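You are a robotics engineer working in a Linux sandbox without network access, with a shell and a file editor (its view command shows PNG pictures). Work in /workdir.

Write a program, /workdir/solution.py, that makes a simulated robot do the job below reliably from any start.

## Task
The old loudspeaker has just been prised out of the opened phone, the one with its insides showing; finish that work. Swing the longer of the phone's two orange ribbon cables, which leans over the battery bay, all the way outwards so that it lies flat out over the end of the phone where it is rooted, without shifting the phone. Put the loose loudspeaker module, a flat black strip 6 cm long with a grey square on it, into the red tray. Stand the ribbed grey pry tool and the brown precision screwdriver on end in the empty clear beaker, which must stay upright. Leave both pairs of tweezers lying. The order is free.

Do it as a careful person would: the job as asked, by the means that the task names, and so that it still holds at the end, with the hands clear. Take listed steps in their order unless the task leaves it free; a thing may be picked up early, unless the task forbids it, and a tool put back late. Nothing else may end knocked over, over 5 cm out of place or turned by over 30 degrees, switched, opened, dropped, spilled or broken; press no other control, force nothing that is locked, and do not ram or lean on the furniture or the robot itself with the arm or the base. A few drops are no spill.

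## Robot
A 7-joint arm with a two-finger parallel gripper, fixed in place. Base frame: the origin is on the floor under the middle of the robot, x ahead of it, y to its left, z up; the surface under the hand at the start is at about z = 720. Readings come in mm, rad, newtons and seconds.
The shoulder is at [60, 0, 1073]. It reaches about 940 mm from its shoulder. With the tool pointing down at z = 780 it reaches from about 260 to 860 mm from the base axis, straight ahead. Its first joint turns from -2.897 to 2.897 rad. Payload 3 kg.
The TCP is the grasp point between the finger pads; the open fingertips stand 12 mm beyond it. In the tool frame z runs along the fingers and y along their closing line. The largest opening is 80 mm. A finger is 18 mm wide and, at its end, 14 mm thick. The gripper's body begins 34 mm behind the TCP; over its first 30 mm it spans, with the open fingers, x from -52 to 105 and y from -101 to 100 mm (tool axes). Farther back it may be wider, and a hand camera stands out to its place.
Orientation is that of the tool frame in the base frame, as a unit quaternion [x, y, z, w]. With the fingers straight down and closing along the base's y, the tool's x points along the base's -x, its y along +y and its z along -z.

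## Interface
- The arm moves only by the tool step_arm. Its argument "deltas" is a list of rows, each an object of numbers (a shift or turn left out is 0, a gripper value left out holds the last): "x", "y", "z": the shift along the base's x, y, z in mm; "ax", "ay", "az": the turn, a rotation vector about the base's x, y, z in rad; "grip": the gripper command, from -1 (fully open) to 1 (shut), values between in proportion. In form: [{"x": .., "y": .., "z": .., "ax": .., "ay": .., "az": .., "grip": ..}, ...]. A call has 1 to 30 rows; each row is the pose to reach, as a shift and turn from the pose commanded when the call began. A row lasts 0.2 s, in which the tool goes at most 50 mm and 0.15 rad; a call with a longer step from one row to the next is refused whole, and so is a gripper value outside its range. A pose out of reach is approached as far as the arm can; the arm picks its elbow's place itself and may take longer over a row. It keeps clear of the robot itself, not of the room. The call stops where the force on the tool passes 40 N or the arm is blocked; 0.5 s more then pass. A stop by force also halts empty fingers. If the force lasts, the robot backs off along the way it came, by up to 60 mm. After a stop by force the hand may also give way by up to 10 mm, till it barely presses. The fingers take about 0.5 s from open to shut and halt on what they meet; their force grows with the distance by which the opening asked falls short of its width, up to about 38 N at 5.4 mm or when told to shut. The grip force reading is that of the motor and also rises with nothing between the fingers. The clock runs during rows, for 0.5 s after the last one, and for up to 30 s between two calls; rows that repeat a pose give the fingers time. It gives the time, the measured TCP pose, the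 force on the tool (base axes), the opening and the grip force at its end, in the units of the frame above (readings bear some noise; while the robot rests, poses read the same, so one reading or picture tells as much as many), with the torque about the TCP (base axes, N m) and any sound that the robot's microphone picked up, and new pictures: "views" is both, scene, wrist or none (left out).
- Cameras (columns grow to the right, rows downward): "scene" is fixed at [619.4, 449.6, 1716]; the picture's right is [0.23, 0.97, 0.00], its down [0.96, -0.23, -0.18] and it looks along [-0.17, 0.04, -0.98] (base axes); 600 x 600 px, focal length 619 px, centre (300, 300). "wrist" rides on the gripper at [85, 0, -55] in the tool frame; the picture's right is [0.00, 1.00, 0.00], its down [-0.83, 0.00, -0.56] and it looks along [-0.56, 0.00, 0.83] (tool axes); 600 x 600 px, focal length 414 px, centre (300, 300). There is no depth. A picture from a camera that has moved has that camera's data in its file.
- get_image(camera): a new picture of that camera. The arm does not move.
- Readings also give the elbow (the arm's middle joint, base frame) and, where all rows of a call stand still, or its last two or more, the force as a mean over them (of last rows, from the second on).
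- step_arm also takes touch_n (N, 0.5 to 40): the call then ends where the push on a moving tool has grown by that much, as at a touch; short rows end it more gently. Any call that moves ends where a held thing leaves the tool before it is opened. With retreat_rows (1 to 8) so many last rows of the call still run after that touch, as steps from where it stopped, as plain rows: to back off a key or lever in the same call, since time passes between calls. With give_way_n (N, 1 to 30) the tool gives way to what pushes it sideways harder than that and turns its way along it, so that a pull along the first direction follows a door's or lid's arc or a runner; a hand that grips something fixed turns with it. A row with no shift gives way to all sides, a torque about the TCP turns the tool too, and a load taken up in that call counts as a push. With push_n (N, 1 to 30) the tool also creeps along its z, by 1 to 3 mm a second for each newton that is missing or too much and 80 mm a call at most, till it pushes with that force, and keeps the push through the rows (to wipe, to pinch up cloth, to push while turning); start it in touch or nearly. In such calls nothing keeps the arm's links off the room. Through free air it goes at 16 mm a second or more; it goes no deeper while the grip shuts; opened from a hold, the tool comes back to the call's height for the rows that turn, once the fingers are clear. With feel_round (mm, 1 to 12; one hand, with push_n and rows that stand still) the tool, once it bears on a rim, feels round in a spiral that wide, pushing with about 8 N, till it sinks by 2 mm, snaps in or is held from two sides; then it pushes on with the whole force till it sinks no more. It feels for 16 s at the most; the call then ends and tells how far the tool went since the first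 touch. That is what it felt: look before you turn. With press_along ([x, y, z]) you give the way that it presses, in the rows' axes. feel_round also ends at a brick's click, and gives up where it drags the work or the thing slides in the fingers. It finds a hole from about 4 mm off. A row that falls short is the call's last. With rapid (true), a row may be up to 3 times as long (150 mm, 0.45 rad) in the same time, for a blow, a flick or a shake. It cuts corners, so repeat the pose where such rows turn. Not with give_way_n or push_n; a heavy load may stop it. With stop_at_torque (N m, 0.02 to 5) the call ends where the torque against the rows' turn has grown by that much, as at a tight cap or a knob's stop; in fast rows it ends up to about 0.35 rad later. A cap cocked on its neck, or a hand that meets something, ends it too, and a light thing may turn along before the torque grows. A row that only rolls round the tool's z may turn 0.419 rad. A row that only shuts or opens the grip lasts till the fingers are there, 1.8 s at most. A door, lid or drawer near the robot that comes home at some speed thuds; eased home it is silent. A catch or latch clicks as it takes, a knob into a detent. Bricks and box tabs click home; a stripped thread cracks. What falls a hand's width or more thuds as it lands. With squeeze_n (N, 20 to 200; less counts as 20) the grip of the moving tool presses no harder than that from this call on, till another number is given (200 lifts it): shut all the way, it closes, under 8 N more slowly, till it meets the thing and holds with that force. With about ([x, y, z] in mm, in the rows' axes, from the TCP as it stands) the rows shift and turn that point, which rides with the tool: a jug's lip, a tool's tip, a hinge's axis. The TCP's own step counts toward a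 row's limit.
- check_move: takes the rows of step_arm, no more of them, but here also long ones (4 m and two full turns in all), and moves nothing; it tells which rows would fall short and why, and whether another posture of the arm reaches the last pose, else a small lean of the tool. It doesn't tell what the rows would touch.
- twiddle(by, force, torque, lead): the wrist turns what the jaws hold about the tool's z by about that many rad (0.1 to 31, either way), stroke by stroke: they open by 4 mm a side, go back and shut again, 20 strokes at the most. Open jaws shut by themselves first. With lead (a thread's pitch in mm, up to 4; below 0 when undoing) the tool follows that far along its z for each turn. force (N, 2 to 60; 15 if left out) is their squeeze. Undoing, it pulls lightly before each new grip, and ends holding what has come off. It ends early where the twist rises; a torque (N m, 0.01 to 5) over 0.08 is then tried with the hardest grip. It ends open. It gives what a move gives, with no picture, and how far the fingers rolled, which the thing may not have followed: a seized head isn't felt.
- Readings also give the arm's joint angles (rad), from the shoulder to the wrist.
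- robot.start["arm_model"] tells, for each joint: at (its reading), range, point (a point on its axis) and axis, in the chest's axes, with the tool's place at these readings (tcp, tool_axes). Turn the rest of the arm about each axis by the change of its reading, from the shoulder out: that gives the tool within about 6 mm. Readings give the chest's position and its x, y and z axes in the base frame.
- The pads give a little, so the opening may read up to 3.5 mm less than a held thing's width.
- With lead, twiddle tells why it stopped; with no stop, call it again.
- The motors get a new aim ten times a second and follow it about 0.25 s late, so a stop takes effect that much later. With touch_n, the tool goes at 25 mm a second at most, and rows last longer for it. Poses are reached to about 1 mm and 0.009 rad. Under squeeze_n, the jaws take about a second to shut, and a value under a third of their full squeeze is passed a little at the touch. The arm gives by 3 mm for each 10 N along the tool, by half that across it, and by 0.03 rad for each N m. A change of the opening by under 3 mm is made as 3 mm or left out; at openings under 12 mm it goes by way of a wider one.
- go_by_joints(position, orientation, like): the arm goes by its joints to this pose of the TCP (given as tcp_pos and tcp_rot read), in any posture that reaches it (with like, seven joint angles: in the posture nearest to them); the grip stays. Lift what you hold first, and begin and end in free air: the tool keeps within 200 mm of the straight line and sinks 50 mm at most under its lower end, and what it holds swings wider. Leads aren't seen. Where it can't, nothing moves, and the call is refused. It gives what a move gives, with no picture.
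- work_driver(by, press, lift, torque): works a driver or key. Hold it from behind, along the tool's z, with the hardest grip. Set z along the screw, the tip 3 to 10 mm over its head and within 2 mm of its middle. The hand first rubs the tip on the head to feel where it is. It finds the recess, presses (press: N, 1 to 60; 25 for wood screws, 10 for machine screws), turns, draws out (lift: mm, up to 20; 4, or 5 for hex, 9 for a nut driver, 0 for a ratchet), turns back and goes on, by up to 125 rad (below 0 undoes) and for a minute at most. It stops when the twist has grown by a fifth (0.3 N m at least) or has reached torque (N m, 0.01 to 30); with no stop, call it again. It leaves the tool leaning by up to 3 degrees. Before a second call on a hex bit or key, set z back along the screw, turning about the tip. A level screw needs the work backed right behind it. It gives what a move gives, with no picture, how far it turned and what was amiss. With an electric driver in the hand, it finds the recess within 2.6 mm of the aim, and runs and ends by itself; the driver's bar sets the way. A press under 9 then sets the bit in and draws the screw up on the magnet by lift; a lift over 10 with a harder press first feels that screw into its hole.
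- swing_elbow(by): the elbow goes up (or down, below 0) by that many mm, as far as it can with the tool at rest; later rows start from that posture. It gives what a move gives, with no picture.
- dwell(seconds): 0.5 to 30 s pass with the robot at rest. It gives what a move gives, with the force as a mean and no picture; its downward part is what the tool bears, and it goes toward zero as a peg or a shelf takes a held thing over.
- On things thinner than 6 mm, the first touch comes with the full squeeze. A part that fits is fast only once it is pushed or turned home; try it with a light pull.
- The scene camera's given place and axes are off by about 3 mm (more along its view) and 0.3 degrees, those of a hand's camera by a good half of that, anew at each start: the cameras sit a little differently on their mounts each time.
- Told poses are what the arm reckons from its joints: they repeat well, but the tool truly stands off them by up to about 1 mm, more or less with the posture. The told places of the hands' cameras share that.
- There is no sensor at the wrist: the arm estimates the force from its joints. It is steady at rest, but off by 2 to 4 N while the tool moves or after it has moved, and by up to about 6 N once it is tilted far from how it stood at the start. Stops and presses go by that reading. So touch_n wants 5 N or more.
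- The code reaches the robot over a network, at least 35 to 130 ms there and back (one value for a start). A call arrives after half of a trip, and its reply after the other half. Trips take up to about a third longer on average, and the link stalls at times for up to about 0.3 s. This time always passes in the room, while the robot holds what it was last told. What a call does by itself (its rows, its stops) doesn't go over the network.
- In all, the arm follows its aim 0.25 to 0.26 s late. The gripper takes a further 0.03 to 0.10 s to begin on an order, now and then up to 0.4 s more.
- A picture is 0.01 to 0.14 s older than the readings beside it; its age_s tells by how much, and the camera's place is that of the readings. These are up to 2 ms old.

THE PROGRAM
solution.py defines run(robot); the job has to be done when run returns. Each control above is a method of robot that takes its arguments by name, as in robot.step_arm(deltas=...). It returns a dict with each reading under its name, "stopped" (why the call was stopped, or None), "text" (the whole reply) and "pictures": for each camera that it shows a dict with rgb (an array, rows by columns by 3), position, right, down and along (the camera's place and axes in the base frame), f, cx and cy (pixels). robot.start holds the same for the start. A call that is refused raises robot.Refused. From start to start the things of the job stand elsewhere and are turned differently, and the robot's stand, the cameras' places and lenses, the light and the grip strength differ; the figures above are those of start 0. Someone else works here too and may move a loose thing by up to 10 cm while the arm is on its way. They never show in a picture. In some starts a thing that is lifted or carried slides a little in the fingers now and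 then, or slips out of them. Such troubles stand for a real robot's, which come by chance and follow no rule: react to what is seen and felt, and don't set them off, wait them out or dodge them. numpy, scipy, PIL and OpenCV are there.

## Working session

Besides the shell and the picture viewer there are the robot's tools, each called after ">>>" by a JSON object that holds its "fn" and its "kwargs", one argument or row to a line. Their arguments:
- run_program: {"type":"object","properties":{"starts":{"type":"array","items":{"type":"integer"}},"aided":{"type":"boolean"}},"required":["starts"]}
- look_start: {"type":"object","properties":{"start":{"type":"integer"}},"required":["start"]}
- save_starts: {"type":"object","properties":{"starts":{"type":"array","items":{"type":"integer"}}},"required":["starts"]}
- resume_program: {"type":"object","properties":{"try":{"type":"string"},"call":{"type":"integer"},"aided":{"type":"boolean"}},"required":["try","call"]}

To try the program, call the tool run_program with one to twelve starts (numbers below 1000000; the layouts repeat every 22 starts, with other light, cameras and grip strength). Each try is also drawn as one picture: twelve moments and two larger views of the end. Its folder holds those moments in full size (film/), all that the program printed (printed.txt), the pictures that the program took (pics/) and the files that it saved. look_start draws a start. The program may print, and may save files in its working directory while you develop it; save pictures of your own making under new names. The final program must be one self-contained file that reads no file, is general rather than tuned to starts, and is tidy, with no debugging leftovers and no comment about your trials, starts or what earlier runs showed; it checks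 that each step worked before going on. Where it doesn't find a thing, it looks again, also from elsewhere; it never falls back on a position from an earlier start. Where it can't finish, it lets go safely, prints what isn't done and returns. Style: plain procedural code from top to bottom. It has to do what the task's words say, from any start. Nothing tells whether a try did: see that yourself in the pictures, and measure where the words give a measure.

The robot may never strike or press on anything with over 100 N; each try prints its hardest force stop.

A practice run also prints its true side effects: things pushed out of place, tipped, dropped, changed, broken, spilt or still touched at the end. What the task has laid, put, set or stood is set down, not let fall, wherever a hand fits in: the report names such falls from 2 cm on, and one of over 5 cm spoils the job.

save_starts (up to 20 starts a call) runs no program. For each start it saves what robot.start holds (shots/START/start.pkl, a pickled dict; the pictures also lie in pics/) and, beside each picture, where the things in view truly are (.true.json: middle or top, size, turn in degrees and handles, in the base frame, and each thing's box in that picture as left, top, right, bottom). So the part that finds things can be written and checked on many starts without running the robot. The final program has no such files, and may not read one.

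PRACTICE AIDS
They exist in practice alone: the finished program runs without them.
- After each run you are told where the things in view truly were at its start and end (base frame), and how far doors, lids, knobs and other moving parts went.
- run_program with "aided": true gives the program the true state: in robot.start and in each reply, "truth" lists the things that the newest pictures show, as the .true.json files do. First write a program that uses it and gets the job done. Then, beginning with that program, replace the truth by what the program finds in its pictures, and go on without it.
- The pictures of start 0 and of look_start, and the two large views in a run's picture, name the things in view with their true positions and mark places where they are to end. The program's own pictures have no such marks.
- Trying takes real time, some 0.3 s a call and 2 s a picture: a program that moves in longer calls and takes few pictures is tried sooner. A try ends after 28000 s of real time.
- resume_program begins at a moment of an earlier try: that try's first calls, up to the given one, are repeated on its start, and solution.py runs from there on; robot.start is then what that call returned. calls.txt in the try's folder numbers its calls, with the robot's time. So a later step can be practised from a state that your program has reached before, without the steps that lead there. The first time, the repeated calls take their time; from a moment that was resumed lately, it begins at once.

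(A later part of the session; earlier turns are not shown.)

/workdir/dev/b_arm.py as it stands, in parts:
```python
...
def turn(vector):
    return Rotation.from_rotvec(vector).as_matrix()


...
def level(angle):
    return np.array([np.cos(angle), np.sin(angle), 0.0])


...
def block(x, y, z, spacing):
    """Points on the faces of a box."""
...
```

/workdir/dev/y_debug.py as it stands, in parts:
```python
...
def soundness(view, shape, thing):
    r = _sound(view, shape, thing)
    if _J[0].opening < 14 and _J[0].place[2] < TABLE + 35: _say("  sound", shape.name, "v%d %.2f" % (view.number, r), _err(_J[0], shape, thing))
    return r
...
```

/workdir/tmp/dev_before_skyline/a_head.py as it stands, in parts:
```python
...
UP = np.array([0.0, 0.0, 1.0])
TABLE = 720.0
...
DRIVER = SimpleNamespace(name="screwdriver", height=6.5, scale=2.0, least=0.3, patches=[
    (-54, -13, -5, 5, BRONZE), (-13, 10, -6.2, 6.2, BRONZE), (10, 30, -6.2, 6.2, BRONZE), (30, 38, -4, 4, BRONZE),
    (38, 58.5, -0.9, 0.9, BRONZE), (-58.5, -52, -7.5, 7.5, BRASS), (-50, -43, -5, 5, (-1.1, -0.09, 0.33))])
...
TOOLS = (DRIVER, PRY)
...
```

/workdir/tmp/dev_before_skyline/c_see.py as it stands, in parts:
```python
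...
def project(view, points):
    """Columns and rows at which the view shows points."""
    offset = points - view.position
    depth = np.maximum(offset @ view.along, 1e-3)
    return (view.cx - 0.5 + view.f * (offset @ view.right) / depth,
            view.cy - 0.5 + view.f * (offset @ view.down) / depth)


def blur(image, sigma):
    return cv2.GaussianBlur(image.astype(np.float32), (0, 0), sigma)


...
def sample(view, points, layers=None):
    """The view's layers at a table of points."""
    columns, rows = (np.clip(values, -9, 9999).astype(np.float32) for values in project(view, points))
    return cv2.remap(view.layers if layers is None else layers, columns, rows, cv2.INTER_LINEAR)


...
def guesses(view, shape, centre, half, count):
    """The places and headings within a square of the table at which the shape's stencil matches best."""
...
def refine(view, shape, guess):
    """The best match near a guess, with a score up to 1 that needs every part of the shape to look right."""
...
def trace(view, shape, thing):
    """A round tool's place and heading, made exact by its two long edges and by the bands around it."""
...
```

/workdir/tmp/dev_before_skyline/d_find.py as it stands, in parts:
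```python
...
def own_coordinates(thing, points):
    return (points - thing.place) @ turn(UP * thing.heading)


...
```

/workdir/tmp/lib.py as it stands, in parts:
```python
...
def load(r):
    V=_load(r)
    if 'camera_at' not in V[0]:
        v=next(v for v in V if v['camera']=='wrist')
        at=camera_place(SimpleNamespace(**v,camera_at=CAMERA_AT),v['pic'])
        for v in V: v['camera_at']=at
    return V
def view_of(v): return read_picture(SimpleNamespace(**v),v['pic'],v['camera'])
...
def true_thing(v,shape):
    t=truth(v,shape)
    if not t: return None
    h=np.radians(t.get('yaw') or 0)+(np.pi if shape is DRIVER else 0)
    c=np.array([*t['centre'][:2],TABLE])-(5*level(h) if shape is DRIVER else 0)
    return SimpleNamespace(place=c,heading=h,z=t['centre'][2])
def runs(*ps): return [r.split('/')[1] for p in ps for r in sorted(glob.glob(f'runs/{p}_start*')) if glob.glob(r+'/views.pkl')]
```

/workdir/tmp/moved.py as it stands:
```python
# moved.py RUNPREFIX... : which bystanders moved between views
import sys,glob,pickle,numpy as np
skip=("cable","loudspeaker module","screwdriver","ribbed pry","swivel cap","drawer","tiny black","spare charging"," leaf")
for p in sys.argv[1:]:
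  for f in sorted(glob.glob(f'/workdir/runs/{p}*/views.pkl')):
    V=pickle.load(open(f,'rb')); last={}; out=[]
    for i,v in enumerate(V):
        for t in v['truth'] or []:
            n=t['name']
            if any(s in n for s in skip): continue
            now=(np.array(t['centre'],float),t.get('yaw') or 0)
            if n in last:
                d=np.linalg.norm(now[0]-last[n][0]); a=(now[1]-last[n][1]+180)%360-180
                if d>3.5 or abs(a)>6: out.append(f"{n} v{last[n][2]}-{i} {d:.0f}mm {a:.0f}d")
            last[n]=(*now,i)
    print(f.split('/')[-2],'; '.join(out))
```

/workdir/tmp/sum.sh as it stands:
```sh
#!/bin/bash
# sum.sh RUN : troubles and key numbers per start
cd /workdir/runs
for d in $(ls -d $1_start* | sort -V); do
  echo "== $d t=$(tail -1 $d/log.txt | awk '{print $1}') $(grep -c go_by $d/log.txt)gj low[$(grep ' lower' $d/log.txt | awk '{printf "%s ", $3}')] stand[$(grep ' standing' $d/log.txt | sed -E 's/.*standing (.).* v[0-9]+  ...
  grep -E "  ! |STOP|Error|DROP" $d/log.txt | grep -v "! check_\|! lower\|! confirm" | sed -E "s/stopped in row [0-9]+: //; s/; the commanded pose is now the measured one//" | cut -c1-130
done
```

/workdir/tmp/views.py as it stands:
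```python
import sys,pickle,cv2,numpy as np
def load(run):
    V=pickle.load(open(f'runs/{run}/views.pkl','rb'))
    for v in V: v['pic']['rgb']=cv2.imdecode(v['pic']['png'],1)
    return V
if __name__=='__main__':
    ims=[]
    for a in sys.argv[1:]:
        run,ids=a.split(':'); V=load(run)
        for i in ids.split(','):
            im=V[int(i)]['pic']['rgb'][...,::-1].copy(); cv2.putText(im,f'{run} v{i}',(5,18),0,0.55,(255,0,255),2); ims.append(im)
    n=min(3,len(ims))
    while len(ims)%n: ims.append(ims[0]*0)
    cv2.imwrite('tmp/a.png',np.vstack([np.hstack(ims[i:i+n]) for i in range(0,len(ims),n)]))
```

```bash
cd /workdir && tmp/sum.sh 028 | cut -c1-220; python3 tmp/moved.py 028; sed -n '/stow_speaker done/,$p' runs/028_start59/log.txt | cut -c1-170 | head -120
```

```text
== 028_start52 t=388 1gj low[0.1 1.1 0.2 0.1 0.1 0.6 0.2 0.1 0.1 1.7 ] stand[s0.83 p0.92 s0.77 p0.85 ] ceil[] walls[0.97 0.90 ] snd[0.42 0.75 0.42 0.56 ] cab[-1.5/0.5 -1.5/0.5 ] All done.
== 028_start53 t=456 1gj low[-0.0 1.0 0.2 -0.1 0.3 0.3 -0.0 0.1 0.1 0.9 ] stand[s0.12 s0.24 s0.17 s0.18 s0.84 p0.88 s0.74 p0.85 ] ceil[] walls[0.97 0.93 ] snd[0.42 0.75 0.42 0.56 ] cab[-2.5/0.3 -2.5/0.3 ] All done.
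  215   ! stand_tool the screwdriver is not where it was
== 028_start54 t=532 0gj low[0.4 0.8 0.8 0.6 -0.1 0.8 0.2 0.1 0.0 -0.1 0.1 3.1 ] stand[s0.78 p0.12 p0.20 p0.22 p0.35 p0.17 p0.18 p0.20 p0.34 p0.83 s0.77 p0.79 ] ceil[] walls[0.95 1.00 ] snd[0.42 0.75 0.42 0.56 0.56 0.56 
  343   STOP the held thing left the tool [252.9 570.1 829.4] 0.0 [0.4, -0.8, -1.1]
  343   ! stand_tool it slipped out of the fingers
  416   STOP the held thing left the tool [250.2 580.8 804.7] 0.0 [1.2, -0.6, -1.0]
  416   ! stand_tool it slipped out of the fingers
== 028_start55 t=415 0gj low[0.7 0.8 1.0 0.7 0.0 0.8 0.4 0.8 -0.1 0.6 1.8 ] stand[s0.78 p0.87 s0.75 p0.81 ] ceil[] walls[1.00 1.00 ] snd[0.42 0.75 0.42 0.56 ] cab[-1.0/0.0 -1.0/0.0 ] All done.
   94   ! stow_speaker the fingers did not close on the loudspeaker
== 028_start56 t=525 1gj low[0.8 0.9 0.9 1.2 0.6 0.0 0.7 0.4 0.6 -0.2 0.4 1.6 ] stand[s0.47 p0.15 p0.23 p0.27 p0.22 p0.15 p0.24 p0.28 p0.21 p0.87 s0.73 p0.81 ] ceil[] walls[0.90 1.00 ] snd[0.56 0.75 0.42 0.00 0.42 0.75 ]
  285   STOP the held thing left the tool [435.8 580.3 753.1] 0.0 [1.2, 0.2, -1.3]
  285   ! stand_tool it slipped out of the fingers
  346   ! doubt the pry tool has shifted
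  346   ! stand_tool the pry tool has shifted
== 028_start57 t=399 0gj low[0.5 0.8 0.5 -0.2 -0.1 -0.4 0.5 -0.1 0.4 1.6 ] stand[s0.79 p0.64 s0.76 p0.91 ] ceil[] walls[1.00 0.94 ] snd[0.42 0.75 0.42 0.56 ] cab[-2.0/-0.0 -2.0/-0.0 ] All done.
== 028_start58 t=647 0gj low[0.7 0.5 0.2 -0.1 0.1 0.5 0.0 0.2 -0.3 0.4 0.5 0.0 0.3 0.2 2.6 ] stand[s0.14 s0.14 s0.22 s0.25 s0.72 p0.10 p0.28 p0.24 p0.34 p0.11 p0.27 p0.23 p0.35 p0.88 s0.78 p0.91 ] ceil[] walls[0.98 0.99 
  210   STOP the held thing left the tool [294.2 574.  863.9] 0.0 [0.5, 0.0, 0.0]
  210   ! stand_tool it slipped out of the fingers
  411   STOP the held thing left the tool [337.8 728.3 738.7] 0.0 [1.4, 0.9, -1.0]
  411   ! stand_tool it slipped out of the fingers
  533   ! stand_tool the fingers did not close on the pry tool
== 028_start59 t=1185 0gj low[0.0 1.1 -0.2 0.0 0.4 -0.6 -0.2 0.0 -0.1 1.3 -0.2 -0.2 ] stand[s0.20 s0.16 s0.29 s0.30 s0.18 s0.16 s0.29 s0.31 s0.20 s0.16 s0.29 s0.29 s0.21 s0.15 s0.30 s0.30 s0.20 s0.15 s0.30 s0.32 s0.20 s0
  156   STOP the held thing left the tool [694.8 186.  762.1] 0.0 [1.7, 0.1, 0.3]
  156   ! stand_tool it slipped out of the fingers
  336   ! stand_tool the screwdriver is nowhere to be seen
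  477   ! stand_tool the screwdriver is nowhere to be seen
  603   ! stand_tool the screwdriver is nowhere to be seen
  750   ! stand_tool the fingers did not close on the screwdriver
  881   ! stand_tool the screwdriver is nowhere to be seen
== 028_start60 t=387 0gj low[0.6 0.7 0.5 -0.3 0.5 0.9 0.5 -0.2 0.4 1.9 ] stand[s0.78 p0.93 s0.82 p0.89 ] ceil[] walls[1.00 1.00 ] snd[0.42 0.75 0.42 0.56 ] cab[-1.5/-0.0 -1.5/-0.0 ] All done.
== 028_start61 t=447 1gj low[-0.6 -0.2 0.1 -0.5 0.3 -0.8 0.5 -0.5 -0.4 -0.9 1.0 ] stand[s0.79 p0.85 s0.70 p0.83 ] ceil[] walls[0.98 1.00 ] snd[0.42 0.75 0.42 0.56 ] cab[-1.0/2.7 -1.0/2.7 ] All done.
  101   ! stow_speaker the fingers did not close on the loudspeaker
== 028_start62 t=523 0gj low[0.4 2.4 0.0 0.1 0.0 -0.1 0.1 0.2 0.1 -0.1 -0.2 ] stand[s0.14 s0.14 s0.22 s0.28 s0.71 p0.81 s0.82 p0.82 ] ceil[] walls[0.96 0.97 ] snd[0.42 0.75 0.75 0.42 0.56 ] cab[-2.5/-0.0 -2.5/-0.0 ] All 
   92   ! stow_speaker the loudspeaker is not where it was
  246   STOP the held thing left the tool [411.9 509.1 759.7] 0.0 [-1.5, 0.9, -1.7]
  246   ! stand_tool it slipped out of the fingers
== 028_start63 t=383 0gj low[0.1 2.8 0.2 -0.1 0.1 0.3 0.5 0.2 0.1 1.2 ] stand[s0.79 p0.91 s0.71 p0.90 ] ceil[] walls[0.97 0.78 ] snd[0.42 0.75 0.42 0.56 ] cab[-2.0/1.7 -1.5/1.7 ] All done.
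028_start52 
028_start53 
028_start54 
028_start55 clear water beaker v7-8 63mm 0d; perforated tweezers v27-28 15mm 0d
028_start56 perforated tweezers v22-28 4mm -1d
028_start57 clear water beaker v7-8 54mm 0d; perforated tweezers v23-24 4mm -1d
028_start58 perforated tweezers v36-42 10mm -7d; blue flux box v43-48 14mm 3d; solder paste box v45-48 12mm 3d; wipes box v40-48 12mm 3d; black port tester v38-49 13mm 3d; navy tin lid v45-51 10mm 3d; clear parts tub v37-56 12mm 3d
028_start59 perforated tweezers v148-164 5mm -3d
028_start60 clear water beaker v0-1 45mm 0d; clear water beaker v1-2 34mm 0d
028_start61 
028_start62 perforated tweezers v40-41 5mm -2d
028_start63 clear water beaker v7-8 91mm 3d; perforated tweezers v23-24 4mm -1d
  110 stow_speaker done cpu 33
  113     truth old loudspeaker module ([612.0, -144.0, 726.0], -134.0, 0, None) [724.0, 727.0]
  113   search red tray v9 wrist 0.97 [ 611.1 -145.2] 316 err [0.5 0.8]
  113   search loudspeaker v9 wrist 0.93 [ 612.2 -143.9] 316 err [-0.1 -0.2]
  113 check_speaker done cpu 34
  118   search red tray v10 scene 0.98 [ 612.5 -148.1] 315 err [-2.5  1.8]
  118   search beaker v10 scene 0.83 [925.8  63.9] 0 err [-0.8  0.1]
  118   search opened phone v10 scene 0.80 [548.7 130.7] 223 
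  118 survey done cpu 42
  118   search screwdriver v10 scene 0.45 0.35 0.30 0.29 0.17 [687.6 212.1] 100 err [-2.3 -6.8]
  135   search screwdriver v11 wrist 0.56 [694.5 212.3] 98 err [-1.2 -0. ]
  135   plan 5.5 [ 99.   96.6   7.2 -27.    3. ] z [ 22  12 -97] roll -0.23 [695.6 187.1 737.7] {'opening': 17.5, 'final': 0.0}
  146   confirm screwdriver v12 0.64 [-0.2  0.3] -0.001 err [-1.  -0.3]
  153   lower -0.2 touch [-0.7, -0.8, 0.9]
  154   grip 0.0 -> 8.4 28.4
  154   sound screwdriver v13 0.42 err [-1.6 -0.3]
  156   STOP stopped in row 5: the held thing left the tool; the commanded pose is now the measured one [694.8 186.  762.1] 0.0 [1.7, 0.1, 0.3]
  156   ! stand_tool it slipped out of the fingers
  157   grip 22.0 -> 21.9 0.1
  159 free_hand done cpu 49
  163     truth precision screwdriver ([698.0, 214.0, 726.0], -82.0, 32, None) [717.0, 736.0]
  163   search beaker v14 wrist 0.88 [925.6  63.6] 0 err [-0.6  0.4]
  163   standing screwdriver v14 0.20 [ 29.9 -15.1] [ 13.3 -30.9]
  167   standing screwdriver v15 0.16 [ 29.7 -15.1] [ -1.  -26.8]
  173   standing screwdriver v16 0.29 [ 30. -15.] [ 28.  -17.3]
  177   standing screwdriver v17 0.30 [ 14.8 -30. ] [-12.2 -31.6]
  177   ! check_tool the screwdriver does not stand in the beaker
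  182   search red tray v18 scene 0.97 [ 611.9 -147.4] 135 err [ 1.6 -1.8]
  182   search beaker v18 scene 0.83 [925.8  63.9] 0 err [-0.8  0.1]
  182   search opened phone v18 scene 0.81 [548.6 130.7] 223 
  182 survey done cpu 61
  182   search screwdriver v18 scene 0.50 0.34 0.25 0.22 0.19 [691.4 209.8] 102 err [-2.2 -7. ]
  198   search screwdriver v19 wrist 0.56 [698.7 209.8] 99 err [-0.7  0.1]
  198   plan 5.5 [ 99.   87.8   6.8 -30.9  10.1] z [ 23   3 -97] roll -0.23 [701.4 174.8 737. ] {'opening': 17.5, 'final': 0.0}
  208   confirm screwdriver v20 0.57 [-0.3  0.1] -0.003 err [-0.5 -0.1]
  215   lower 0.0 touch [0.8, 0.8, -0.3]
  216   grip 0.0 -> 8.6 28.1
  216   sound screwdriver v21 0.42 err [-1.1 -1.5]
  218   plan 1.0 [32.3 12.6 37.5 19.  14.4] z [ 19 -14 -97] roll -0.23 [795.3  32.4 737. ] {'opening': 24.0}
  218   route 35 88 103 105 109 111 113 173 175 177
  233   lower 0.4 touch [0.0, 0.9, 0.3]
  235   grip 21.6 -> 21.6 0.0
  240     truth precision screwdriver ([822.0, 63.0, 726.0], -127.0, 40, None) [717.0, 736.0]
  240   search screwdriver v22 wrist 0.19 [807.  51.] 235 err [-13.5   5.1]
  240   search screwdriver v18 scene 0.50 0.34 0.25 0.22 0.19 [691.4 209.8] 102 err [-173.3  -94.8]
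  246   search screwdriver v23 wrist 0.06 [718.2 337. ] 296 err [293.9 -32.5]
  250   search screwdriver v24 wrist 0.48 [819.   60.6] 53 err [-1.3 -1. ]
  252   search screwdriver v25 wrist 0.20 [806.8  51.2] 235 err [-13.3   5.5]
  256   search screwdriver v26 wrist 0.06 [716.2 343.1] 299 err [298.3 -47.5]
  263   search screwdriver v27 wrist 0.06 [335.5 -90.3] 136 err [-246.4 -442. ]
  268   search screwdriver v28 wrist 0.11 [768.6 170.8] 150 err [-99.5  71.7]
  275   search screwdriver v29 wrist 0.00 [ 360.3 -159.8] 197 err [-502.4  -76.5]
  280   search screwdriver v30 wrist 0.06 [509.7 139.4] 47 err [ 149.9 -282.2]
  284   search screwdriver v31 wrist 0.07 [715.6 344.3] 298 err [300.5 -42.2]
  288   search screwdriver v32 wrist 0.53 [818.   60.2] 53 err [-0.4 -1.5]
  291   search screwdriver v33 wrist 0.09 [814.7  65. ] 52 err [-2.1 -7. ]
  298   search screwdriver v34 wrist 0.04 [311.7 286.8] 157 err [-556.1    6.8]
  306   search screwdriver v35 wrist 0.04 [ 591.4 -174. ] 257 err [-276.8  171.7]
  312   search screwdriver v36 wrist 0.02 [ 203.3 -255.2] 267 err [-341.1  601.2]
  317   search screwdriver v37 wrist 0.03 [ 334.3 -149.1] 4 err [497.5 175.5]
  321   search screwdriver v38 wrist 0.03 [241.9 107.7] 97 err [-114.  -567.8]
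  326   search screwdriver v39 wrist 0.07 [714.6 346.3] 297 err [303.3 -38.2]
  330   search screwdriver v40 wrist 0.06 [667.1 266.4] 280 err [231.2 112.4]
  333   search screwdriver v41 wrist 0.42 [818.7  60.1] 54 err [-0.7 -0.9]
  336   search screwdriver v42 wrist 0.10 [815.2  63.1] 53 err [-1.  -5.5]
  336   ! stand_tool the screwdriver is nowhere to be seen
  339   grip 27.6 -> 27.5 0.2
  340 free_hand done cpu 103
  353   search beaker v43 wrist 0.84 [925.5  63.9] 0 err [-0.5  0.1]
  353   standing screwdriver v43 0.18 [ 29.9 -15.1] [ 13.3 -30.9]
  357   standing screwdriver v44 0.16 [ 29.7 -15.1] [ -1.  -26.8]
  363   standing screwdriver v45 0.29 [ 30. -15.] [ 28.  -17.3]
  367   standing screwdriver v46 0.31 [ 24.7 -20.1] [-12.  -32.2]
  367   ! check_tool the screwdriver does not stand in the beaker
  371   search red tray v47 scene 0.97 [ 612.1 -147.4] 135 err [ 1.7 -1.7]
  371   search beaker v47 scene 0.83 [925.9  63.9] 0 err [-0.9  0.1]
  371   search opened phone v47 scene 0.81 [548.6 130.7] 223 
  371 survey done cpu 113
  371   search screwdriver v47 scene 0.46 0.37 0.30 0.29 0.16 [814.3  63.1] 55 err [-0.7 -6.2]
  386   search screwdriver v48 wrist 0.19 [805.   48.3] 234 err [-16.9   5. ]
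  390   search screwdriver v49 wrist 0.55 [819.   60.1] 53 err [-0.9 -0.6]
  393   search screwdriver v50 wrist 0.18 [803.1  45.7] 234 err [-20.1   5.1]
  396   search screwdriver v51 wrist 0.05 [632.7 350.5] 129 err [-343.7   39.1]
  403   search screwdriver v52 wrist 0.04 [ 372.8 -129. ] 317 err [200.6 440.6]
  409   search screwdriver v53 wrist 0.06 [774.3 177.3] 315 err [115.1 -52.4]
  416   search screwdriver v54 wrist 0.00 [ 341.6 -354.5] 317 err [ 65.2 628.3]
  420   search screwdriver v55 wrist 0.07 [509.1 145. ] 57 err [  95.9 -307. ]
  424   search screwdriver v56 wrist 0.06 [715.4 343.5] 297 err [300.3 -38.5]
  428   search screwdriver v57 wrist 0.44 [818.4  59.6] 53 err [-0.2 -0.9]
  430   search screwdriver v58 wrist 0.20 [812.8  57.5] 49 err [ 5.2 -3.7]
  437   search screwdriver v59 wrist 0.01 [174.9 465.3] 145 err [-760.4  -42.2]
  444   search screwdriver v60 wrist 0.04 [ 576.2 -181.9] 254 err [-299.   165.9]
  450   search screwdriver v61 wrist 0.03 [ 251.  -356.9] 226 err [-694.1  117.6]
  455   search screwdriver v62 wrist 0.06 [ 372.4 -185.6] 226 err [-486.8  149.3]
  461   search screwdriver v63 wrist 0.14 [683.1 261.3] 287 err [233.5  69.9]
  465   search screwdriver v64 wrist 0.07 [312.  119.9] 224 err [-322.7  395.8]
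  470   search screwdriver v65 wrist 0.06 [665.9 265.5] 276 err [221.2 130.9]
  474   search screwdriver v66 wrist 0.55 [818.9  60.1] 53 err [-0.8 -0.7]
  477   search screwdriver v67 wrist 0.19 [812.3  57. ] 49 err [ 5.9 -3.7]
  477   ! stand_tool the screwdriver is nowhere to be seen
  480   grip 33.5 -> 33.5 0.0
  482 free_hand done cpu 146
  483   search beaker v68 wrist 0.83 [925.5  63.2] 0 err [-0.5  0.8]
  483   standing screwdriver v68 0.20 [ 29.9 -10.2] [ 13.4 -31.3]
  488   standing screwdriver v69 0.16 [  0.3 -29.8] [ 32.4 -11.8]
  494   standing screwdriver v70 0.29 [ 30. -15.] [ 29.3 -15. ]
  498   standing screwdriver v71 0.29 [-15. -30.] [-14.  -29.8]
  498   ! check_tool the screwdriver does not stand in the beaker
  502   search red tray v72 scene 0.98 [ 612.4 -148.3] 315 err [-2.6  2.1]
  502   search beaker v72 scene 0.83 [925.8  63.9] 0 err [-0.8  0.1]
  502   search opened phone v72 scene 0.81 [548.6 130.7] 223 
  502 survey done cpu 157
  502   search screwdriver v72 scene 0.46 0.37 0.22 0.21 0.18 [814.2  63. ] 55 err [-0.5 -6.2]
  519   search screwdriver v73 wrist 0.11 [814.7  64.6] 52 err [-1.8 -6.8]
  522   search screwdriver v74 wrist 0.06 [817.3  62.4] 51 err [-1.6 -3.5]
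  524   search screwdriver v75 wrist 0.07 [702.7 358.1] 130 err [-303.3  105.1]
  531   search screwdriver v76 wrist 0.05 [ 347.9 -161.4] 229 err [-475.9  209.8]
  536   search screwdriver v77 wrist 0.06 [715.7 344. ] 298 err [300.4 -40.6]
  542   search screwdriver v78 wrist 0.00 [ 302.4 -219.5] 46 err [ 557.9 -182.3]
  547   search screwdriver v79 wrist 0.05 [509.8 139.6] 46 err [ 156.4 -278.6]
```

```bash
cd /workdir && python3 tmp/views.py 028_start59:22,24,25,33,48,49 && cp tmp/a.png tmp/b.png; grep -n "" runs/028_start58/log.txt | sed -n '/ 41[01] /,$p' | cut -c1-170 | head -60
```

```text
116:  411   STOP stopped in row 6: the held thing left the tool; the commanded pose is now the measured one [337.8 728.3 738.7] 0.0 [1.4, 0.9, -1.0]
117:  411   ! stand_tool it slipped out of the fingers
118:  412   grip 22.0 -> 22.1 0.0
119:  414 free_hand done cpu 98
120:  418     truth ribbed pry tool ([326.0, 748.0, 724.0], 171.0, 150, None) [718.0, 731.0]
121:  418   search beaker v37 wrist 0.88 [534.6 585.2] 0 err [-1.6  0.8]
122:  418   standing pry tool v37 0.10 [-4.7  0.4] [18.9 34.3]
123:  422   standing pry tool v38 0.28 [-9.3  5.2] [46.7 17. ]
124:  427   standing pry tool v39 0.24 [ 0.  19.2] [  1.7 -43.9]
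125:  433   standing pry tool v40 0.34 [9.3 5.1] [-46.9  16.6]
126:  433   ! check_tool the pry tool does not stand in the beaker
127:  438   search red tray v41 scene 0.98 [560.4 367.1] 175 err [ 0.6 -1.8]
128:  438   search beaker v41 scene 0.87 [532.8 586.1] 0 err [ 0.2 -0.1]
129:  438   search opened phone v41 scene 0.81 [295.6 531.5] 268 
130:  438 survey done cpu 110
131:  438   search pry tool v41 scene 0.52 0.40 0.25 0.22 [288.7 717.1] 500 err [ -8.5 -47.7]
132:  454   search pry tool v42 wrist 0.48 [325.  747.8] 171 err [-0.9 -0.3]
133:  457   search pry tool v43 wrist 0.55 [325.1 747.5] 171 err [-0.8 -0.6]
134:  457   plan 7.0 [ 99.   99.    1.5 -20.   10.6] z [  2  14 -99] roll -0.14 [315.  747.6 735. ] {'opening': 16.5, 'final': 0.0}
135:  477   confirm pry tool v44 0.64 [-0.  -0.8] -0.001 err [-0.8  0.2]
136:  484   lower 0.5 touch [-0.3, -0.3, 0.9]
137:  485   grip 0.0 -> 7.6 39.1
138:  485   sound pry tool v45 0.56 err [-1.   0.4]
139:  488   plan 1.4 [99.  88.3 52.7 49.2  7.5] z [ 13   6 -99] roll -0.14 [200.3 517.2 735.4] {'opening': 23.0}
140:  488   route 89 89 87 85 36 36 35 35 35 36 36 37 37 38 38
141:  500   lower 0.0 touch [0.5, -0.9, -0.2]
142:  502   grip 20.6 -> 20.7 0.0
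143:  508     truth ribbed pry tool ([206.0, 507.0, 724.0], 111.0, 150, None) [718.0, 731.0]
144:  508   search pry tool v46 wrist 0.72 [206.1 509.1] 111 err [-2.   0.8]
145:  508   plan 3.9 [99.  87.9 52.7 49.2 -1.5] z [-25  66 -71] roll 0.00 [225.7 456.6 734.9] {'opening': 22.0, 'final': 1.0}
146:  525   confirm pry tool v47 0.82 [-0.3  0.9] 0.001 err [-1.7 -0.1]
147:  532   lower 0.3 touch [0.6, 0.3, 0.2]
148:  533   grip 0.0 -> 0.0 29.7
149:  533   ! stand_tool the fingers did not close on the pry tool
150:  534   grip 22.0 -> 22.1 0.2
151:  536 free_hand done cpu 127
152:  541     truth ribbed pry tool ([199.0, 600.0, 724.0], 110.0, 150, None) [718.0, 731.0]
153:  541   search beaker v48 wrist 0.76 [531.9 585.3] 0 err [1.1 0.7]
154:  541   standing pry tool v48 0.11 [15.3  5.1] [39.  14.5]
155:  552   standing pry tool v49 0.27 [-14.2  10.1] [46.6 17.7]
156:  557   standing pry tool v50 0.23 [ 5.  24.1] [  2.3 -44.4]
157:  563   standing pry tool v51 0.35 [14.3  5.2] [-38.   17.3]
158:  563   ! check_tool the pry tool does not stand in the beaker
159:  567   search red tray v52 scene 0.98 [560.4 367. ] 175 err [ 0.6 -1.9]
160:  567   search beaker v52 scene 0.87 [532.9 586.3] 0 err [ 0.1 -0.3]
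161:  567   search opened phone v52 scene 0.81 [295.6 531.5] 268 
162:  567 survey done cpu 139
163:  567   search pry tool v52 scene 0.68 0.54 0.21 0.20 [204.8 578.6] 290 err [-22.1   1.9]
164:  580   search pry tool v53 wrist 0.77 [199.  601.1] 110 err [-1.1  0.4]
165:  580   plan 0.2 [99.  99.  99.  99.   1.5] z [-22  60 -77] roll 0.00 [218.2 548.6 735. ] {'opening': 22.0, 'final': 1.0}
166:  591   confirm pry tool v54 0.81 [-0.3  0.5] -0.002 err [-0.7 -0. ]
167:  598   lower 0.2 touch [0.8, -0.3, -0.1]
168:  599   grip 0.0 -> 7.8 39.3
169:  599   sound pry tool v55 0.56 err [-0.7 -0. ]
170:  600   plan 1.0 [ 7.9 75.5 99.  57.1 99. ] z [ 69  18 -70] roll 0.00 [531.8 570.  858.3] {'drop': 0.0, 'opening': 20.0}
171:  600   route 35 36 35 35 36 36 36 36 36 36 36 36 36 36 36 36 36 38 37 67 72 80 87 103 120 139 173 175 178 178 179 179 180 180 180
172:  616     truth ribbed pry tool ([544.0, 574.0, 847.0], 28.0, 88, None) [767.0, 927.0]
173:  616   walls v56 0.99
174:  620   lower 2.6 touch [1.7, -2.2, 0.5]
175:  621   grip 20.0 -> 20.0 0.1
```

View /workdir/tmp/b.png

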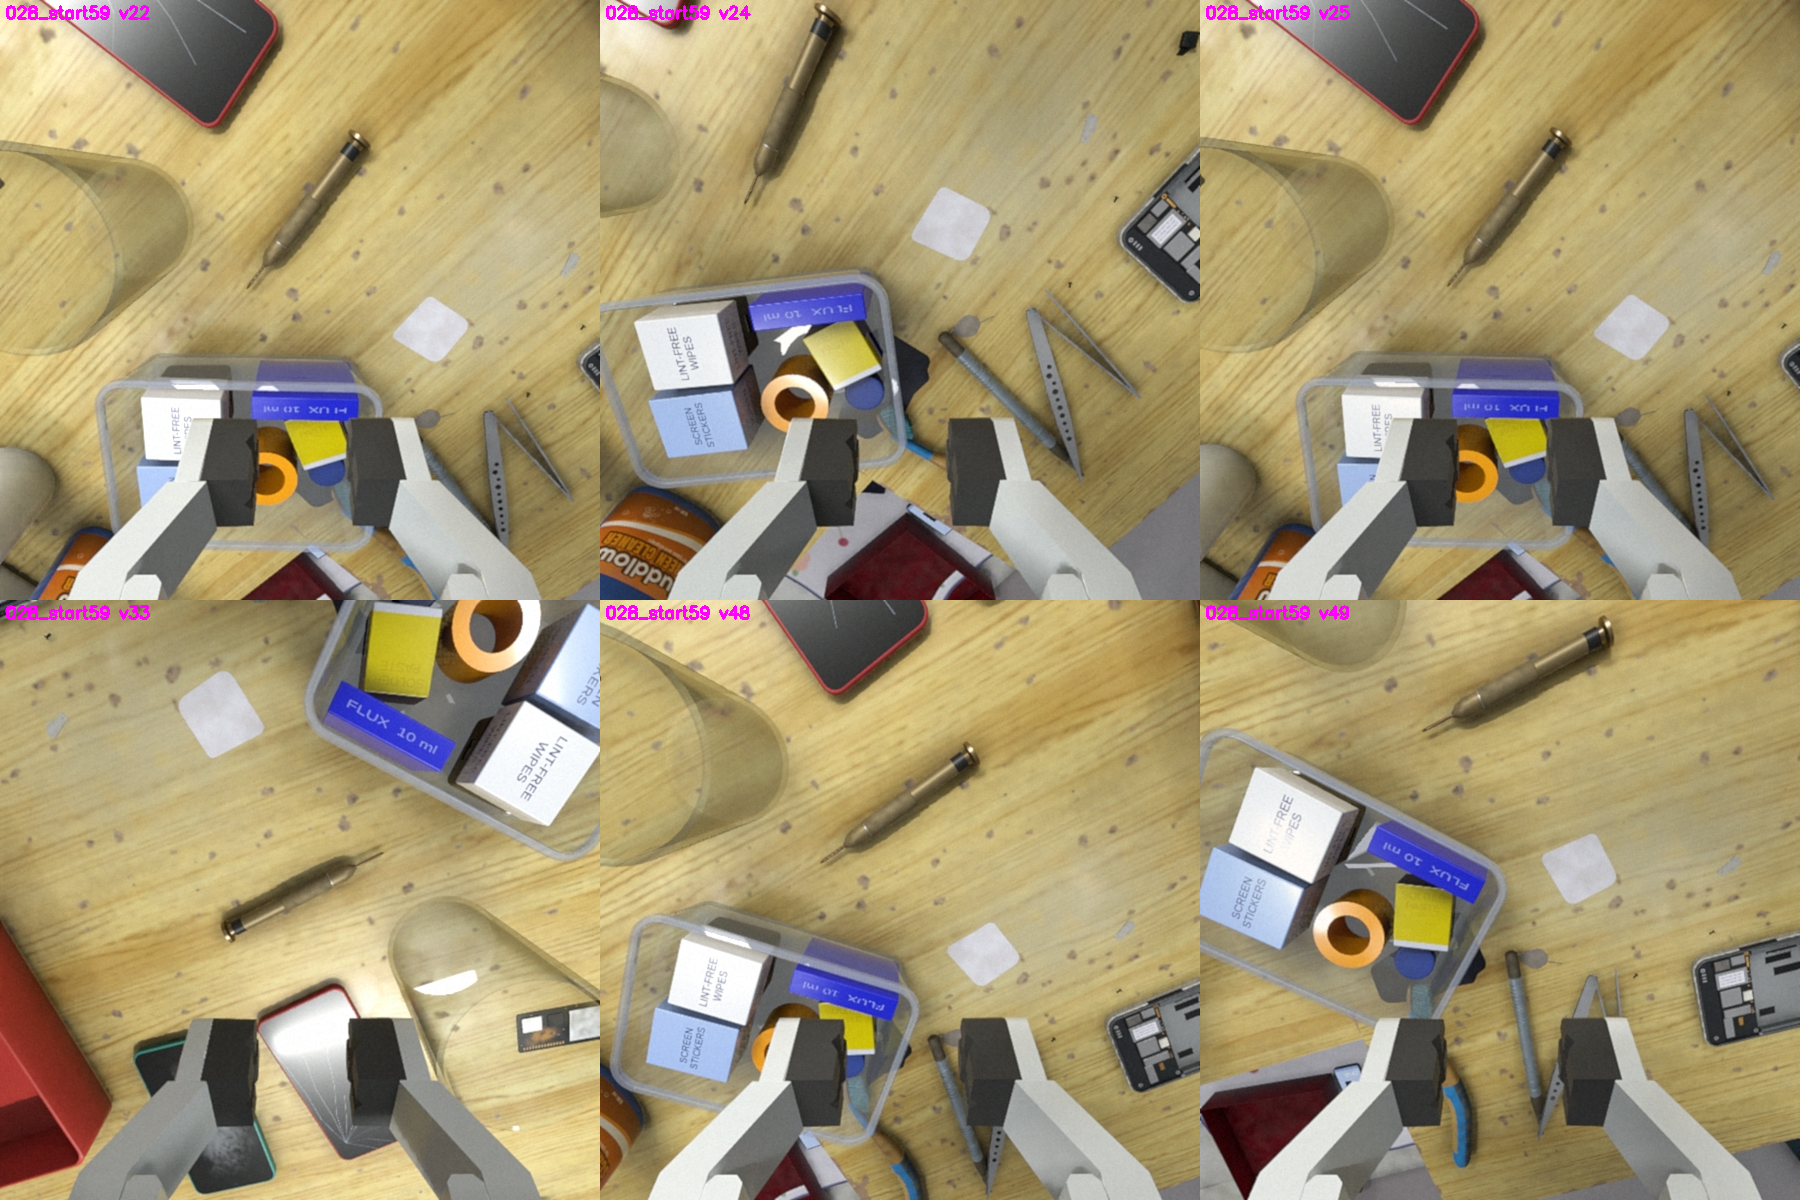

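```bash
cd /workdir && cat tmp/lib.py; cat tmp/evalsee.py | head -60; ls runs | wc -l; ls runs/*/views.pkl | wc -l
```

```text
import sys,glob,pickle,numpy as np
sys.path.insert(0,'tmp'); sys.path.insert(0,'.')
from views import load
np.set_printoptions(precision=2,suppress=True,linewidth=200)
exec(''.join(open(f'dev/{n}.py').read() for n in 'a_head b_arm c_see d_find e_plan f_steps'.split()))
NAMES={"opened phone": "wide orange flat cable", "loudspeaker": "old loudspeaker module", "screwdriver": "precision screwdriver","pry tool": "ribbed pry tool", "beaker": "clear water beaker", "red tray": "red job tray"}
_load=load
def load(r):
    V=_load(r)
    if 'camera_at' not in V[0]:
        v=next(v for v in V if v['camera']=='wrist')
        at=camera_place(SimpleNamespace(**v,camera_at=CAMERA_AT),v['pic'])
        for v in V: v['camera_at']=at
    return V
def view_of(v): return read_picture(SimpleNamespace(**v),v['pic'],v['camera'])
def truth(v,shape):
    for t in v['truth'] or []:
        if t['name']==NAMES[shape.name]: return t
def true_thing(v,shape):
    t=truth(v,shape)
    if not t: return None
    h=np.radians(t.get('yaw') or 0)+(np.pi if shape is DRIVER else 0)
    c=np.array([*t['centre'][:2],TABLE])-(5*level(h) if shape is DRIVER else 0)
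    return SimpleNamespace(place=c,heading=h,z=t['centre'][2])
def runs(*ps): return [r.split('/')[1] for p in ps for r in sorted(glob.glob(f'runs/{p}_start*')) if glob.glob(r+'/views.pkl')]
import sys,time; sys.path.insert(0,'tmp'); sys.path.insert(0,'.')
from data import *
import solution as S
from types import SimpleNamespace as NS
SH=dict(phone=S.PHONE,speaker=S.SPEAKER,driver=S.DRIVER,pry=S.PRY,tray=S.TRAY,beaker=S.BEAKER)
def rep(k,F,P):
    e=np.linalg.norm(F[0].place[:2]-P[k][0][:2]); da=(np.degrees(F[0].heading-P[k][1])+180)%360-180
    if k=='tray': da=(da+90)%180-90
    if k=='beaker': da=0
    o=[f.score for f in F[1:] if np.linalg.norm(f.place-F[0].place)>40]+[0]
    return '%s%s %.2f/%.2f e%.1f a%.0f'%('!!' if e>14 or abs(da)>8 else '',k[:3],F[0].score,o[0],e,da)
if 'w' in sys.argv[1]:
  for n,L,P in looks():
    k=L['name'].strip('2'); job=NS(place=L['place'],frame=L['frame'],opening=L['opening'],load=np.zeros((0,3)))
    v=S.read_picture(job,L['pic'],'wrist'); t=time.time()
    F=S.search(v,SH[k],P[k][0]+[20,10,0],130,3)
    print(rep(k,F,P),'%.1fs'%(time.time()-t),end='\n' if k=='tray' else ' | ')
if 's' in sys.argv[1]:
  for s,st,P in scenes(eval(sys.argv[2]) if len(sys.argv)>2 else None):
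    v=S.read_picture(None,st['pictures']['scene'],'scene'); c=v.position+v.along*(S.TABLE-v.position[2])/v.along[2]
    o=[];t=time.time()
    for k in (sys.argv[3].split(',') if len(sys.argv)>3 else list(SH)):
        F=S.search(v,SH[k],c,480,3)
        o.append(rep(k,F,P))
    print(s,' | '.join(o),'%.0fs'%(time.time()-t),flush=True)
80
64
```

```bash
cd /workdir && cat > tmp/dbg59.py <<'E'
exec(open('tmp/lib.py').read())
V=load('028_start59')
for i in (11,19,22,24,25,32,33,48,49,73,74):
    v=V[i]; view=view_of(v); t=true_thing(v,DRIVER)
    r=refine(view,DRIVER,t); tr=trace(view,DRIVER,r)
    lg=np.log(v['pic']['rgb'].astype(np.float32)+12); col=np.dstack([lg[...,1],lg[...,0]-lg[...,1],lg[...,2]-lg[...,1]])
    light,red,blue=np.moveaxis(blur(col,1.2),2,0)
    wood=(light > 4.2) & (red > -0.08) & (red < 0.33) & (blue > -0.75) & (blue < -0.17)
    cols=[]
    for u0,u1,_,rad,c in DRIVER.patches:
        own=np.stack(np.broadcast_arrays(np.linspace(u0+1,u1-1,10)[:,None],np.linspace(-rad/2,rad/2,5),7.),-1)
        cols.append(np.median(sample(view,t.place+own@turn(UP*t.heading).T)[...,:3],(0,1)))
    print(i,'score %.2f sound %.2f'%(r.score,soundness(view,DRIVER,tr)),own_coordinates(t,r.place)[:2],'wood',np.median(col[wood],0),'%.2f'%wood.mean(),*cols[:4],cols[5],cols[6])
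    g=guesses(view,DRIVER,t.place,130,6); print('    guess',own_coordinates(t,g[0].place)[:2],'%.2f'%((g[0].heading-t.heading)%(2*np.pi)))
E
python3 tmp/dbg59.py
```

```text
11 score 0.56 sound 1.00 [1.34 3.8 ] wood [ 5.24  0.1  -0.38] 0.50 [-0.35  0.01  0.08] [-0.11 -0.    0.12] [-0.15 -0.    0.12] [-0.24  0.01  0.08] [-0.44  0.03  0.06] [-0.99 -0.1   0.35]
    guess [0.56 3.96] 0.06
19 score 0.55 sound 1.00 [1.38 3.46] wood [ 5.11  0.1  -0.38] 0.47 [-0.41  0.01  0.08] [-0.1  -0.    0.11] [-0.19 -0.    0.11] [-0.27  0.01  0.08] [-0.47  0.03  0.07] [-1.07 -0.09  0.35]
    guess [0.56 3.96] 0.06
22 score 0.57 sound 0.30 [0.66 4.92] wood [ 5.23  0.1  -0.38] 0.73 [-0.27  0.01  0.08] [-0.17  0.    0.1 ] [-0.21 -0.    0.11] [-0.31  0.02  0.06] [-0.42  0.06 -0.03] [-0.72 -0.09  0.35]
    guess [1.99 4.  ] 6.24
24 score 0.48 sound 1.00 [1.83 6.29] wood [ 5.14  0.09 -0.35] 0.63 [-0.4   0.01  0.06] [-0.22  0.01  0.08] [-0.21  0.01  0.08] [-0.27  0.02  0.06] [-0.42  0.06 -0.01] [-0.92 -0.09  0.33]
    guess [2.38 6.81] 0.06
25 score 0.57 sound 0.30 [0.8  5.34] wood [ 5.14  0.1  -0.38] 0.73 [-0.22  0.01  0.08] [-0.18  0.    0.1 ] [-0.21  0.    0.1 ] [-0.32  0.03  0.07] [-0.42  0.06 -0.02] [-0.9  -0.1   0.35]
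    guess [1.99 4.  ] 6.24
32 score 0.54 sound 1.00 [1.   6.28] wood [ 5.3   0.09 -0.34] 0.61 [-0.23  0.01  0.06] [-0.19  0.01  0.07] [-0.24  0.01  0.07] [-0.35  0.02  0.04] [-0.46  0.08 -0.1 ] [-0.84 -0.09  0.3 ]
    guess [-0.42  7.2 ] 0.06
33 score 0.46 sound 0.00 [-0.72  5.54] wood [ 5.23  0.09 -0.34] 0.64 [-0.35  0.01  0.06] [-0.26  0.01  0.07] [-0.25  0.    0.07] [-0.31  0.03  0.03] [-0.76  0.08 -0.03] [-0.72 -0.04  0.25]
    guess [-2.01  6.  ] 0.06
48 score 0.58 sound 0.07 [1.02 4.99] wood [ 5.19  0.1  -0.38] 0.71 [-0.27  0.01  0.09] [-0.17  0.    0.11] [-0.22  0.    0.11] [-0.29  0.02  0.09] [-0.42  0.06 -0.02] [-0.72 -0.09  0.36]
    guess [1.99 4.  ] 6.24
49 score 0.56 sound 1.00 [0.09 5.53] wood [ 5.13  0.1  -0.38] 0.65 [-0.31  0.01  0.09] [-0.15  0.    0.1 ] [-0.15 -0.    0.1 ] [-0.25  0.02  0.09] [-0.64  0.06  0.01] [-0.9  -0.09  0.35]
    guess [0.79 5.6 ] 0.06
73 score 0.53 sound 0.00 [-0.14  5.79] wood [ 5.15  0.09 -0.36] 0.67 [-0.27  0.01  0.08] [-0.2   0.    0.09] [-0.2   0.    0.09] [-0.27  0.02  0.05] [-0.58  0.05 -0.  ] [-0.9  -0.07  0.32]
    guess [0.79 5.6 ] 6.24
74 score 0.32 sound 0.00 [0.09 5.71] wood [ 5.22  0.09 -0.34] 0.55 [-0.53  0.03  0.04] [-0.39  0.01  0.06] [-0.38  0.01  0.08] [-0.36  0.03  0.06] [-0.92  0.08 -0.08] [-1.09 -0.04  0.21]
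    guess [  16.73 -145.16] 1.23
```

```bash
cd /workdir && cat > tmp/dbg59.py <<'E'
exec(open('tmp/lib.py').read())
V=load('028_start59')
rows=[]
for i in (11,22,25,33,48,49,73,74):
    v=V[i]; view=view_of(v); t=true_thing(v,DRIVER)
    r=refine(view,DRIVER,t); tr=trace(view,DRIVER,r); tt=trace(view,DRIVER,SimpleNamespace(**vars(t),score=1))
    print(i,'refine',own_coordinates(t,r.place)[:2],'trace',own_coordinates(t,tr.place)[:2],'%.3f'%(tr.heading-t.heading),'%.2f'%soundness(view,DRIVER,tr),'from truth',own_coordinates(t,tt.place)[:2],'%.2f'%soundness(view,DRIVER,tt))
    u,w=np.meshgrid(np.arange(-70,70,.25),np.arange(-18,18,.25))
    own=np.dstack([u,w,0*u+7])
    im=sample(view,t.place+own@turn(UP*t.heading).T,v['pic']['rgb'])
    im=np.ascontiguousarray(im)
    for th,c in ((tr,(255,0,255)),):
        o=own_coordinates(t,th.place); a=th.heading-t.heading
        p=lambda s:(int((o[0]+s*np.cos(a)+70)*4),int((o[1]+s*np.sin(a)+18)*4))
        cv2.line(im,p(-58),p(58),c,1)
    rows.append(im)
cv2.imwrite('tmp/a.png',np.hstack([np.vstack(rows[:4]),np.vstack(rows[4:])])[...,::-1])
E
python3 tmp/dbg59.py
```

```text
11 refine [1.34 3.8 ] trace [1.18 0.05] 0.003 1.00 from truth [1.25 0.  ] 1.00
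22 refine [0.66 4.92] trace [-5.34  3.83] -0.069 0.30 from truth [-5.49  3.87] 0.23
25 refine [0.8  5.34] trace [-5.19  4.23] -0.066 0.30 from truth [-4.99  4.34] 0.21
33 refine [-0.72  5.54] trace [2.48 6.99] -0.014 0.00 from truth [2.25 6.96] 0.00
48 refine [1.02 4.99] trace [-5.23  3.9 ] -0.065 0.07 from truth [-5.24  3.84] 0.19
49 refine [0.09 5.53] trace [0.69 0.78] 0.005 1.00 from truth [0.75 0.75] 1.00
73 refine [-0.14  5.79] trace [1.85 6.75] -0.020 0.00 from truth [1.75 6.72] 0.00
74 refine [0.09 5.71] trace [1.93 3.63] -0.046 0.00 from truth [1.75 3.43] 0.00
```

View /workdir/tmp/a.png

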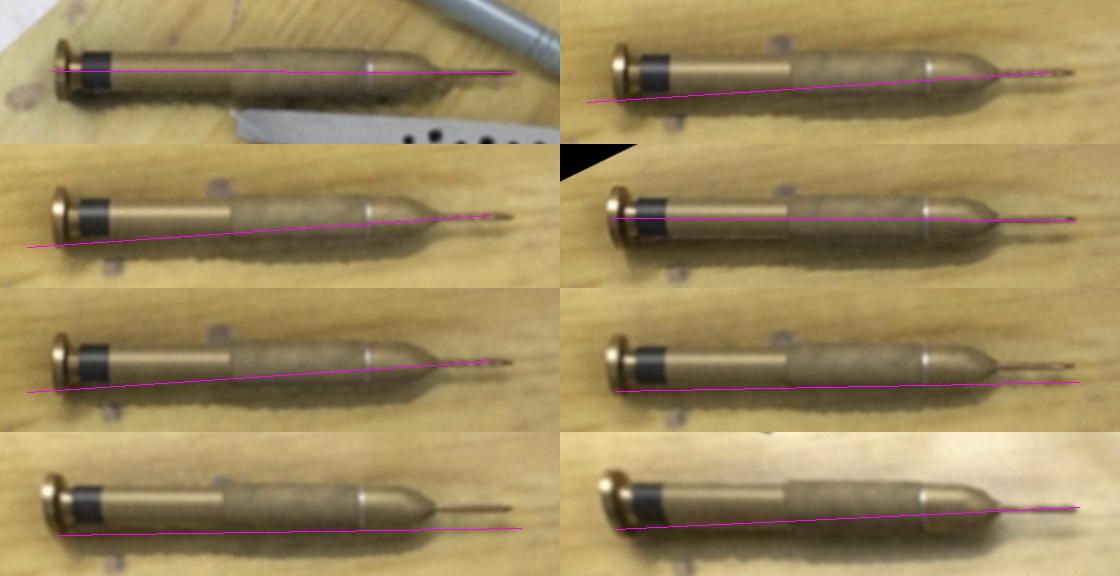

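```bash
cd /workdir && cat > tmp/mktrace.py <<'E'
exec(open('tmp/lib.py').read())
import os
out=[]
for r in runs('0[0-9][0-9]'):
    try: V=load(r)
    except Exception as e: print(r,e); continue
    for i,v in enumerate(V):
        if v['camera']!='wrist' or not v['truth']: continue
        view=None
        for shape in TOOLS:
            t=true_thing(v,shape)
            if not t or t.z>729 or len(v['load']): continue
            if view is None: view=view_of(v)
            ends=t.place+np.outer((-60,0,60),level(t.heading))
            c,rw=project(view,ends)
            if c.min()<5 or c.max()>595 or rw.min()<5 or rw.max()>595: continue
            if np.linalg.norm((t.place-view.position)[:2])>200 or view.position[2]>TABLE+330: continue
            if sample(view,(t.place+np.outer(np.arange(-55,56,5),level(t.heading)))[None])[0,:,3].mean()<0.55: continue
            box=t.place+block((-105,105),(-40,40),(0,14),40)@turn(UP*t.heading).T
            c,rw=project(view,box); c0,c1,r0,r1=[int(np.clip(x,0,600)) for x in (c.min(),c.max()+1,rw.min(),rw.max()+1)]
            small=SimpleNamespace(**{k:x for k,x in vars(view).items() if k!='layers'})
            small.cx=view.cx-c0; small.cy=view.cy-r0; small.layers=view.layers[r0:r1,c0:c1].astype(np.float16)
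            rf=refine(view,shape,t)
            out.append(dict(run=r,i=i,name=shape.name,view=small,t=t,rf=rf,h=view.position[2]-TABLE,opening=v['opening']))
    print(r,len(out),end='; ',flush=True)
pickle.dump(out,open('tmp/trace.pkl','wb'))
E
time python3 tmp/mktrace.py; ls -la tmp/trace.pkl
```

```text
009_start0 23; 009_start1 39; 009_start2 64; 010_start3 75; 010_start4 86; 010_start5 101; 010_start6 112; 010_start7 124; 010_start8 138; 011_start10 149; 011_start11 161; 011_start12 176; 011_start13 186; 011_start14 196; 011_start15 206; 011_start16 217; 011_start17 233; 011_start18 246; 011_start9 256; 012_start12 270; 012_start19 287; 012_start20 299; 012_start21 310; 012_start5 321; 012_start9 334; 015_start22 353; 015_start23 370; 015_start24 400; 015_start25 469; 015_start26 504; 015_start28 535; 016_start9 536; 017_start40 553; 017_start41 570; 017_start42 585; 017_start43 599; 017_start44 612; 017_start45 625; 017_start46 650; 017_start47 668; 017_start48 682; 017_start49 698; 017_start50 713; 017_start51 726; 023_start40 730; 024_start40 732; 026_start40 733; 026_start41 734; 026_start46 734; 026_start51 734; 027_start25 734; 027_start40 735; 028_start52 748; 028_start53 766; 028_start54 784; 028_start55 797; 028_start56 813; 028_start57 825; 028_start58 849; 028_start59 938; 028_start60 951; 028_start61 966; 028_start62 986; 028_start63 999; -rw-r--r-- 1 agent agent 970952736 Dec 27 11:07 tmp/trace.pkl
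real	3m32.231s
user	3m19.961s
sys	0m9.569s
```

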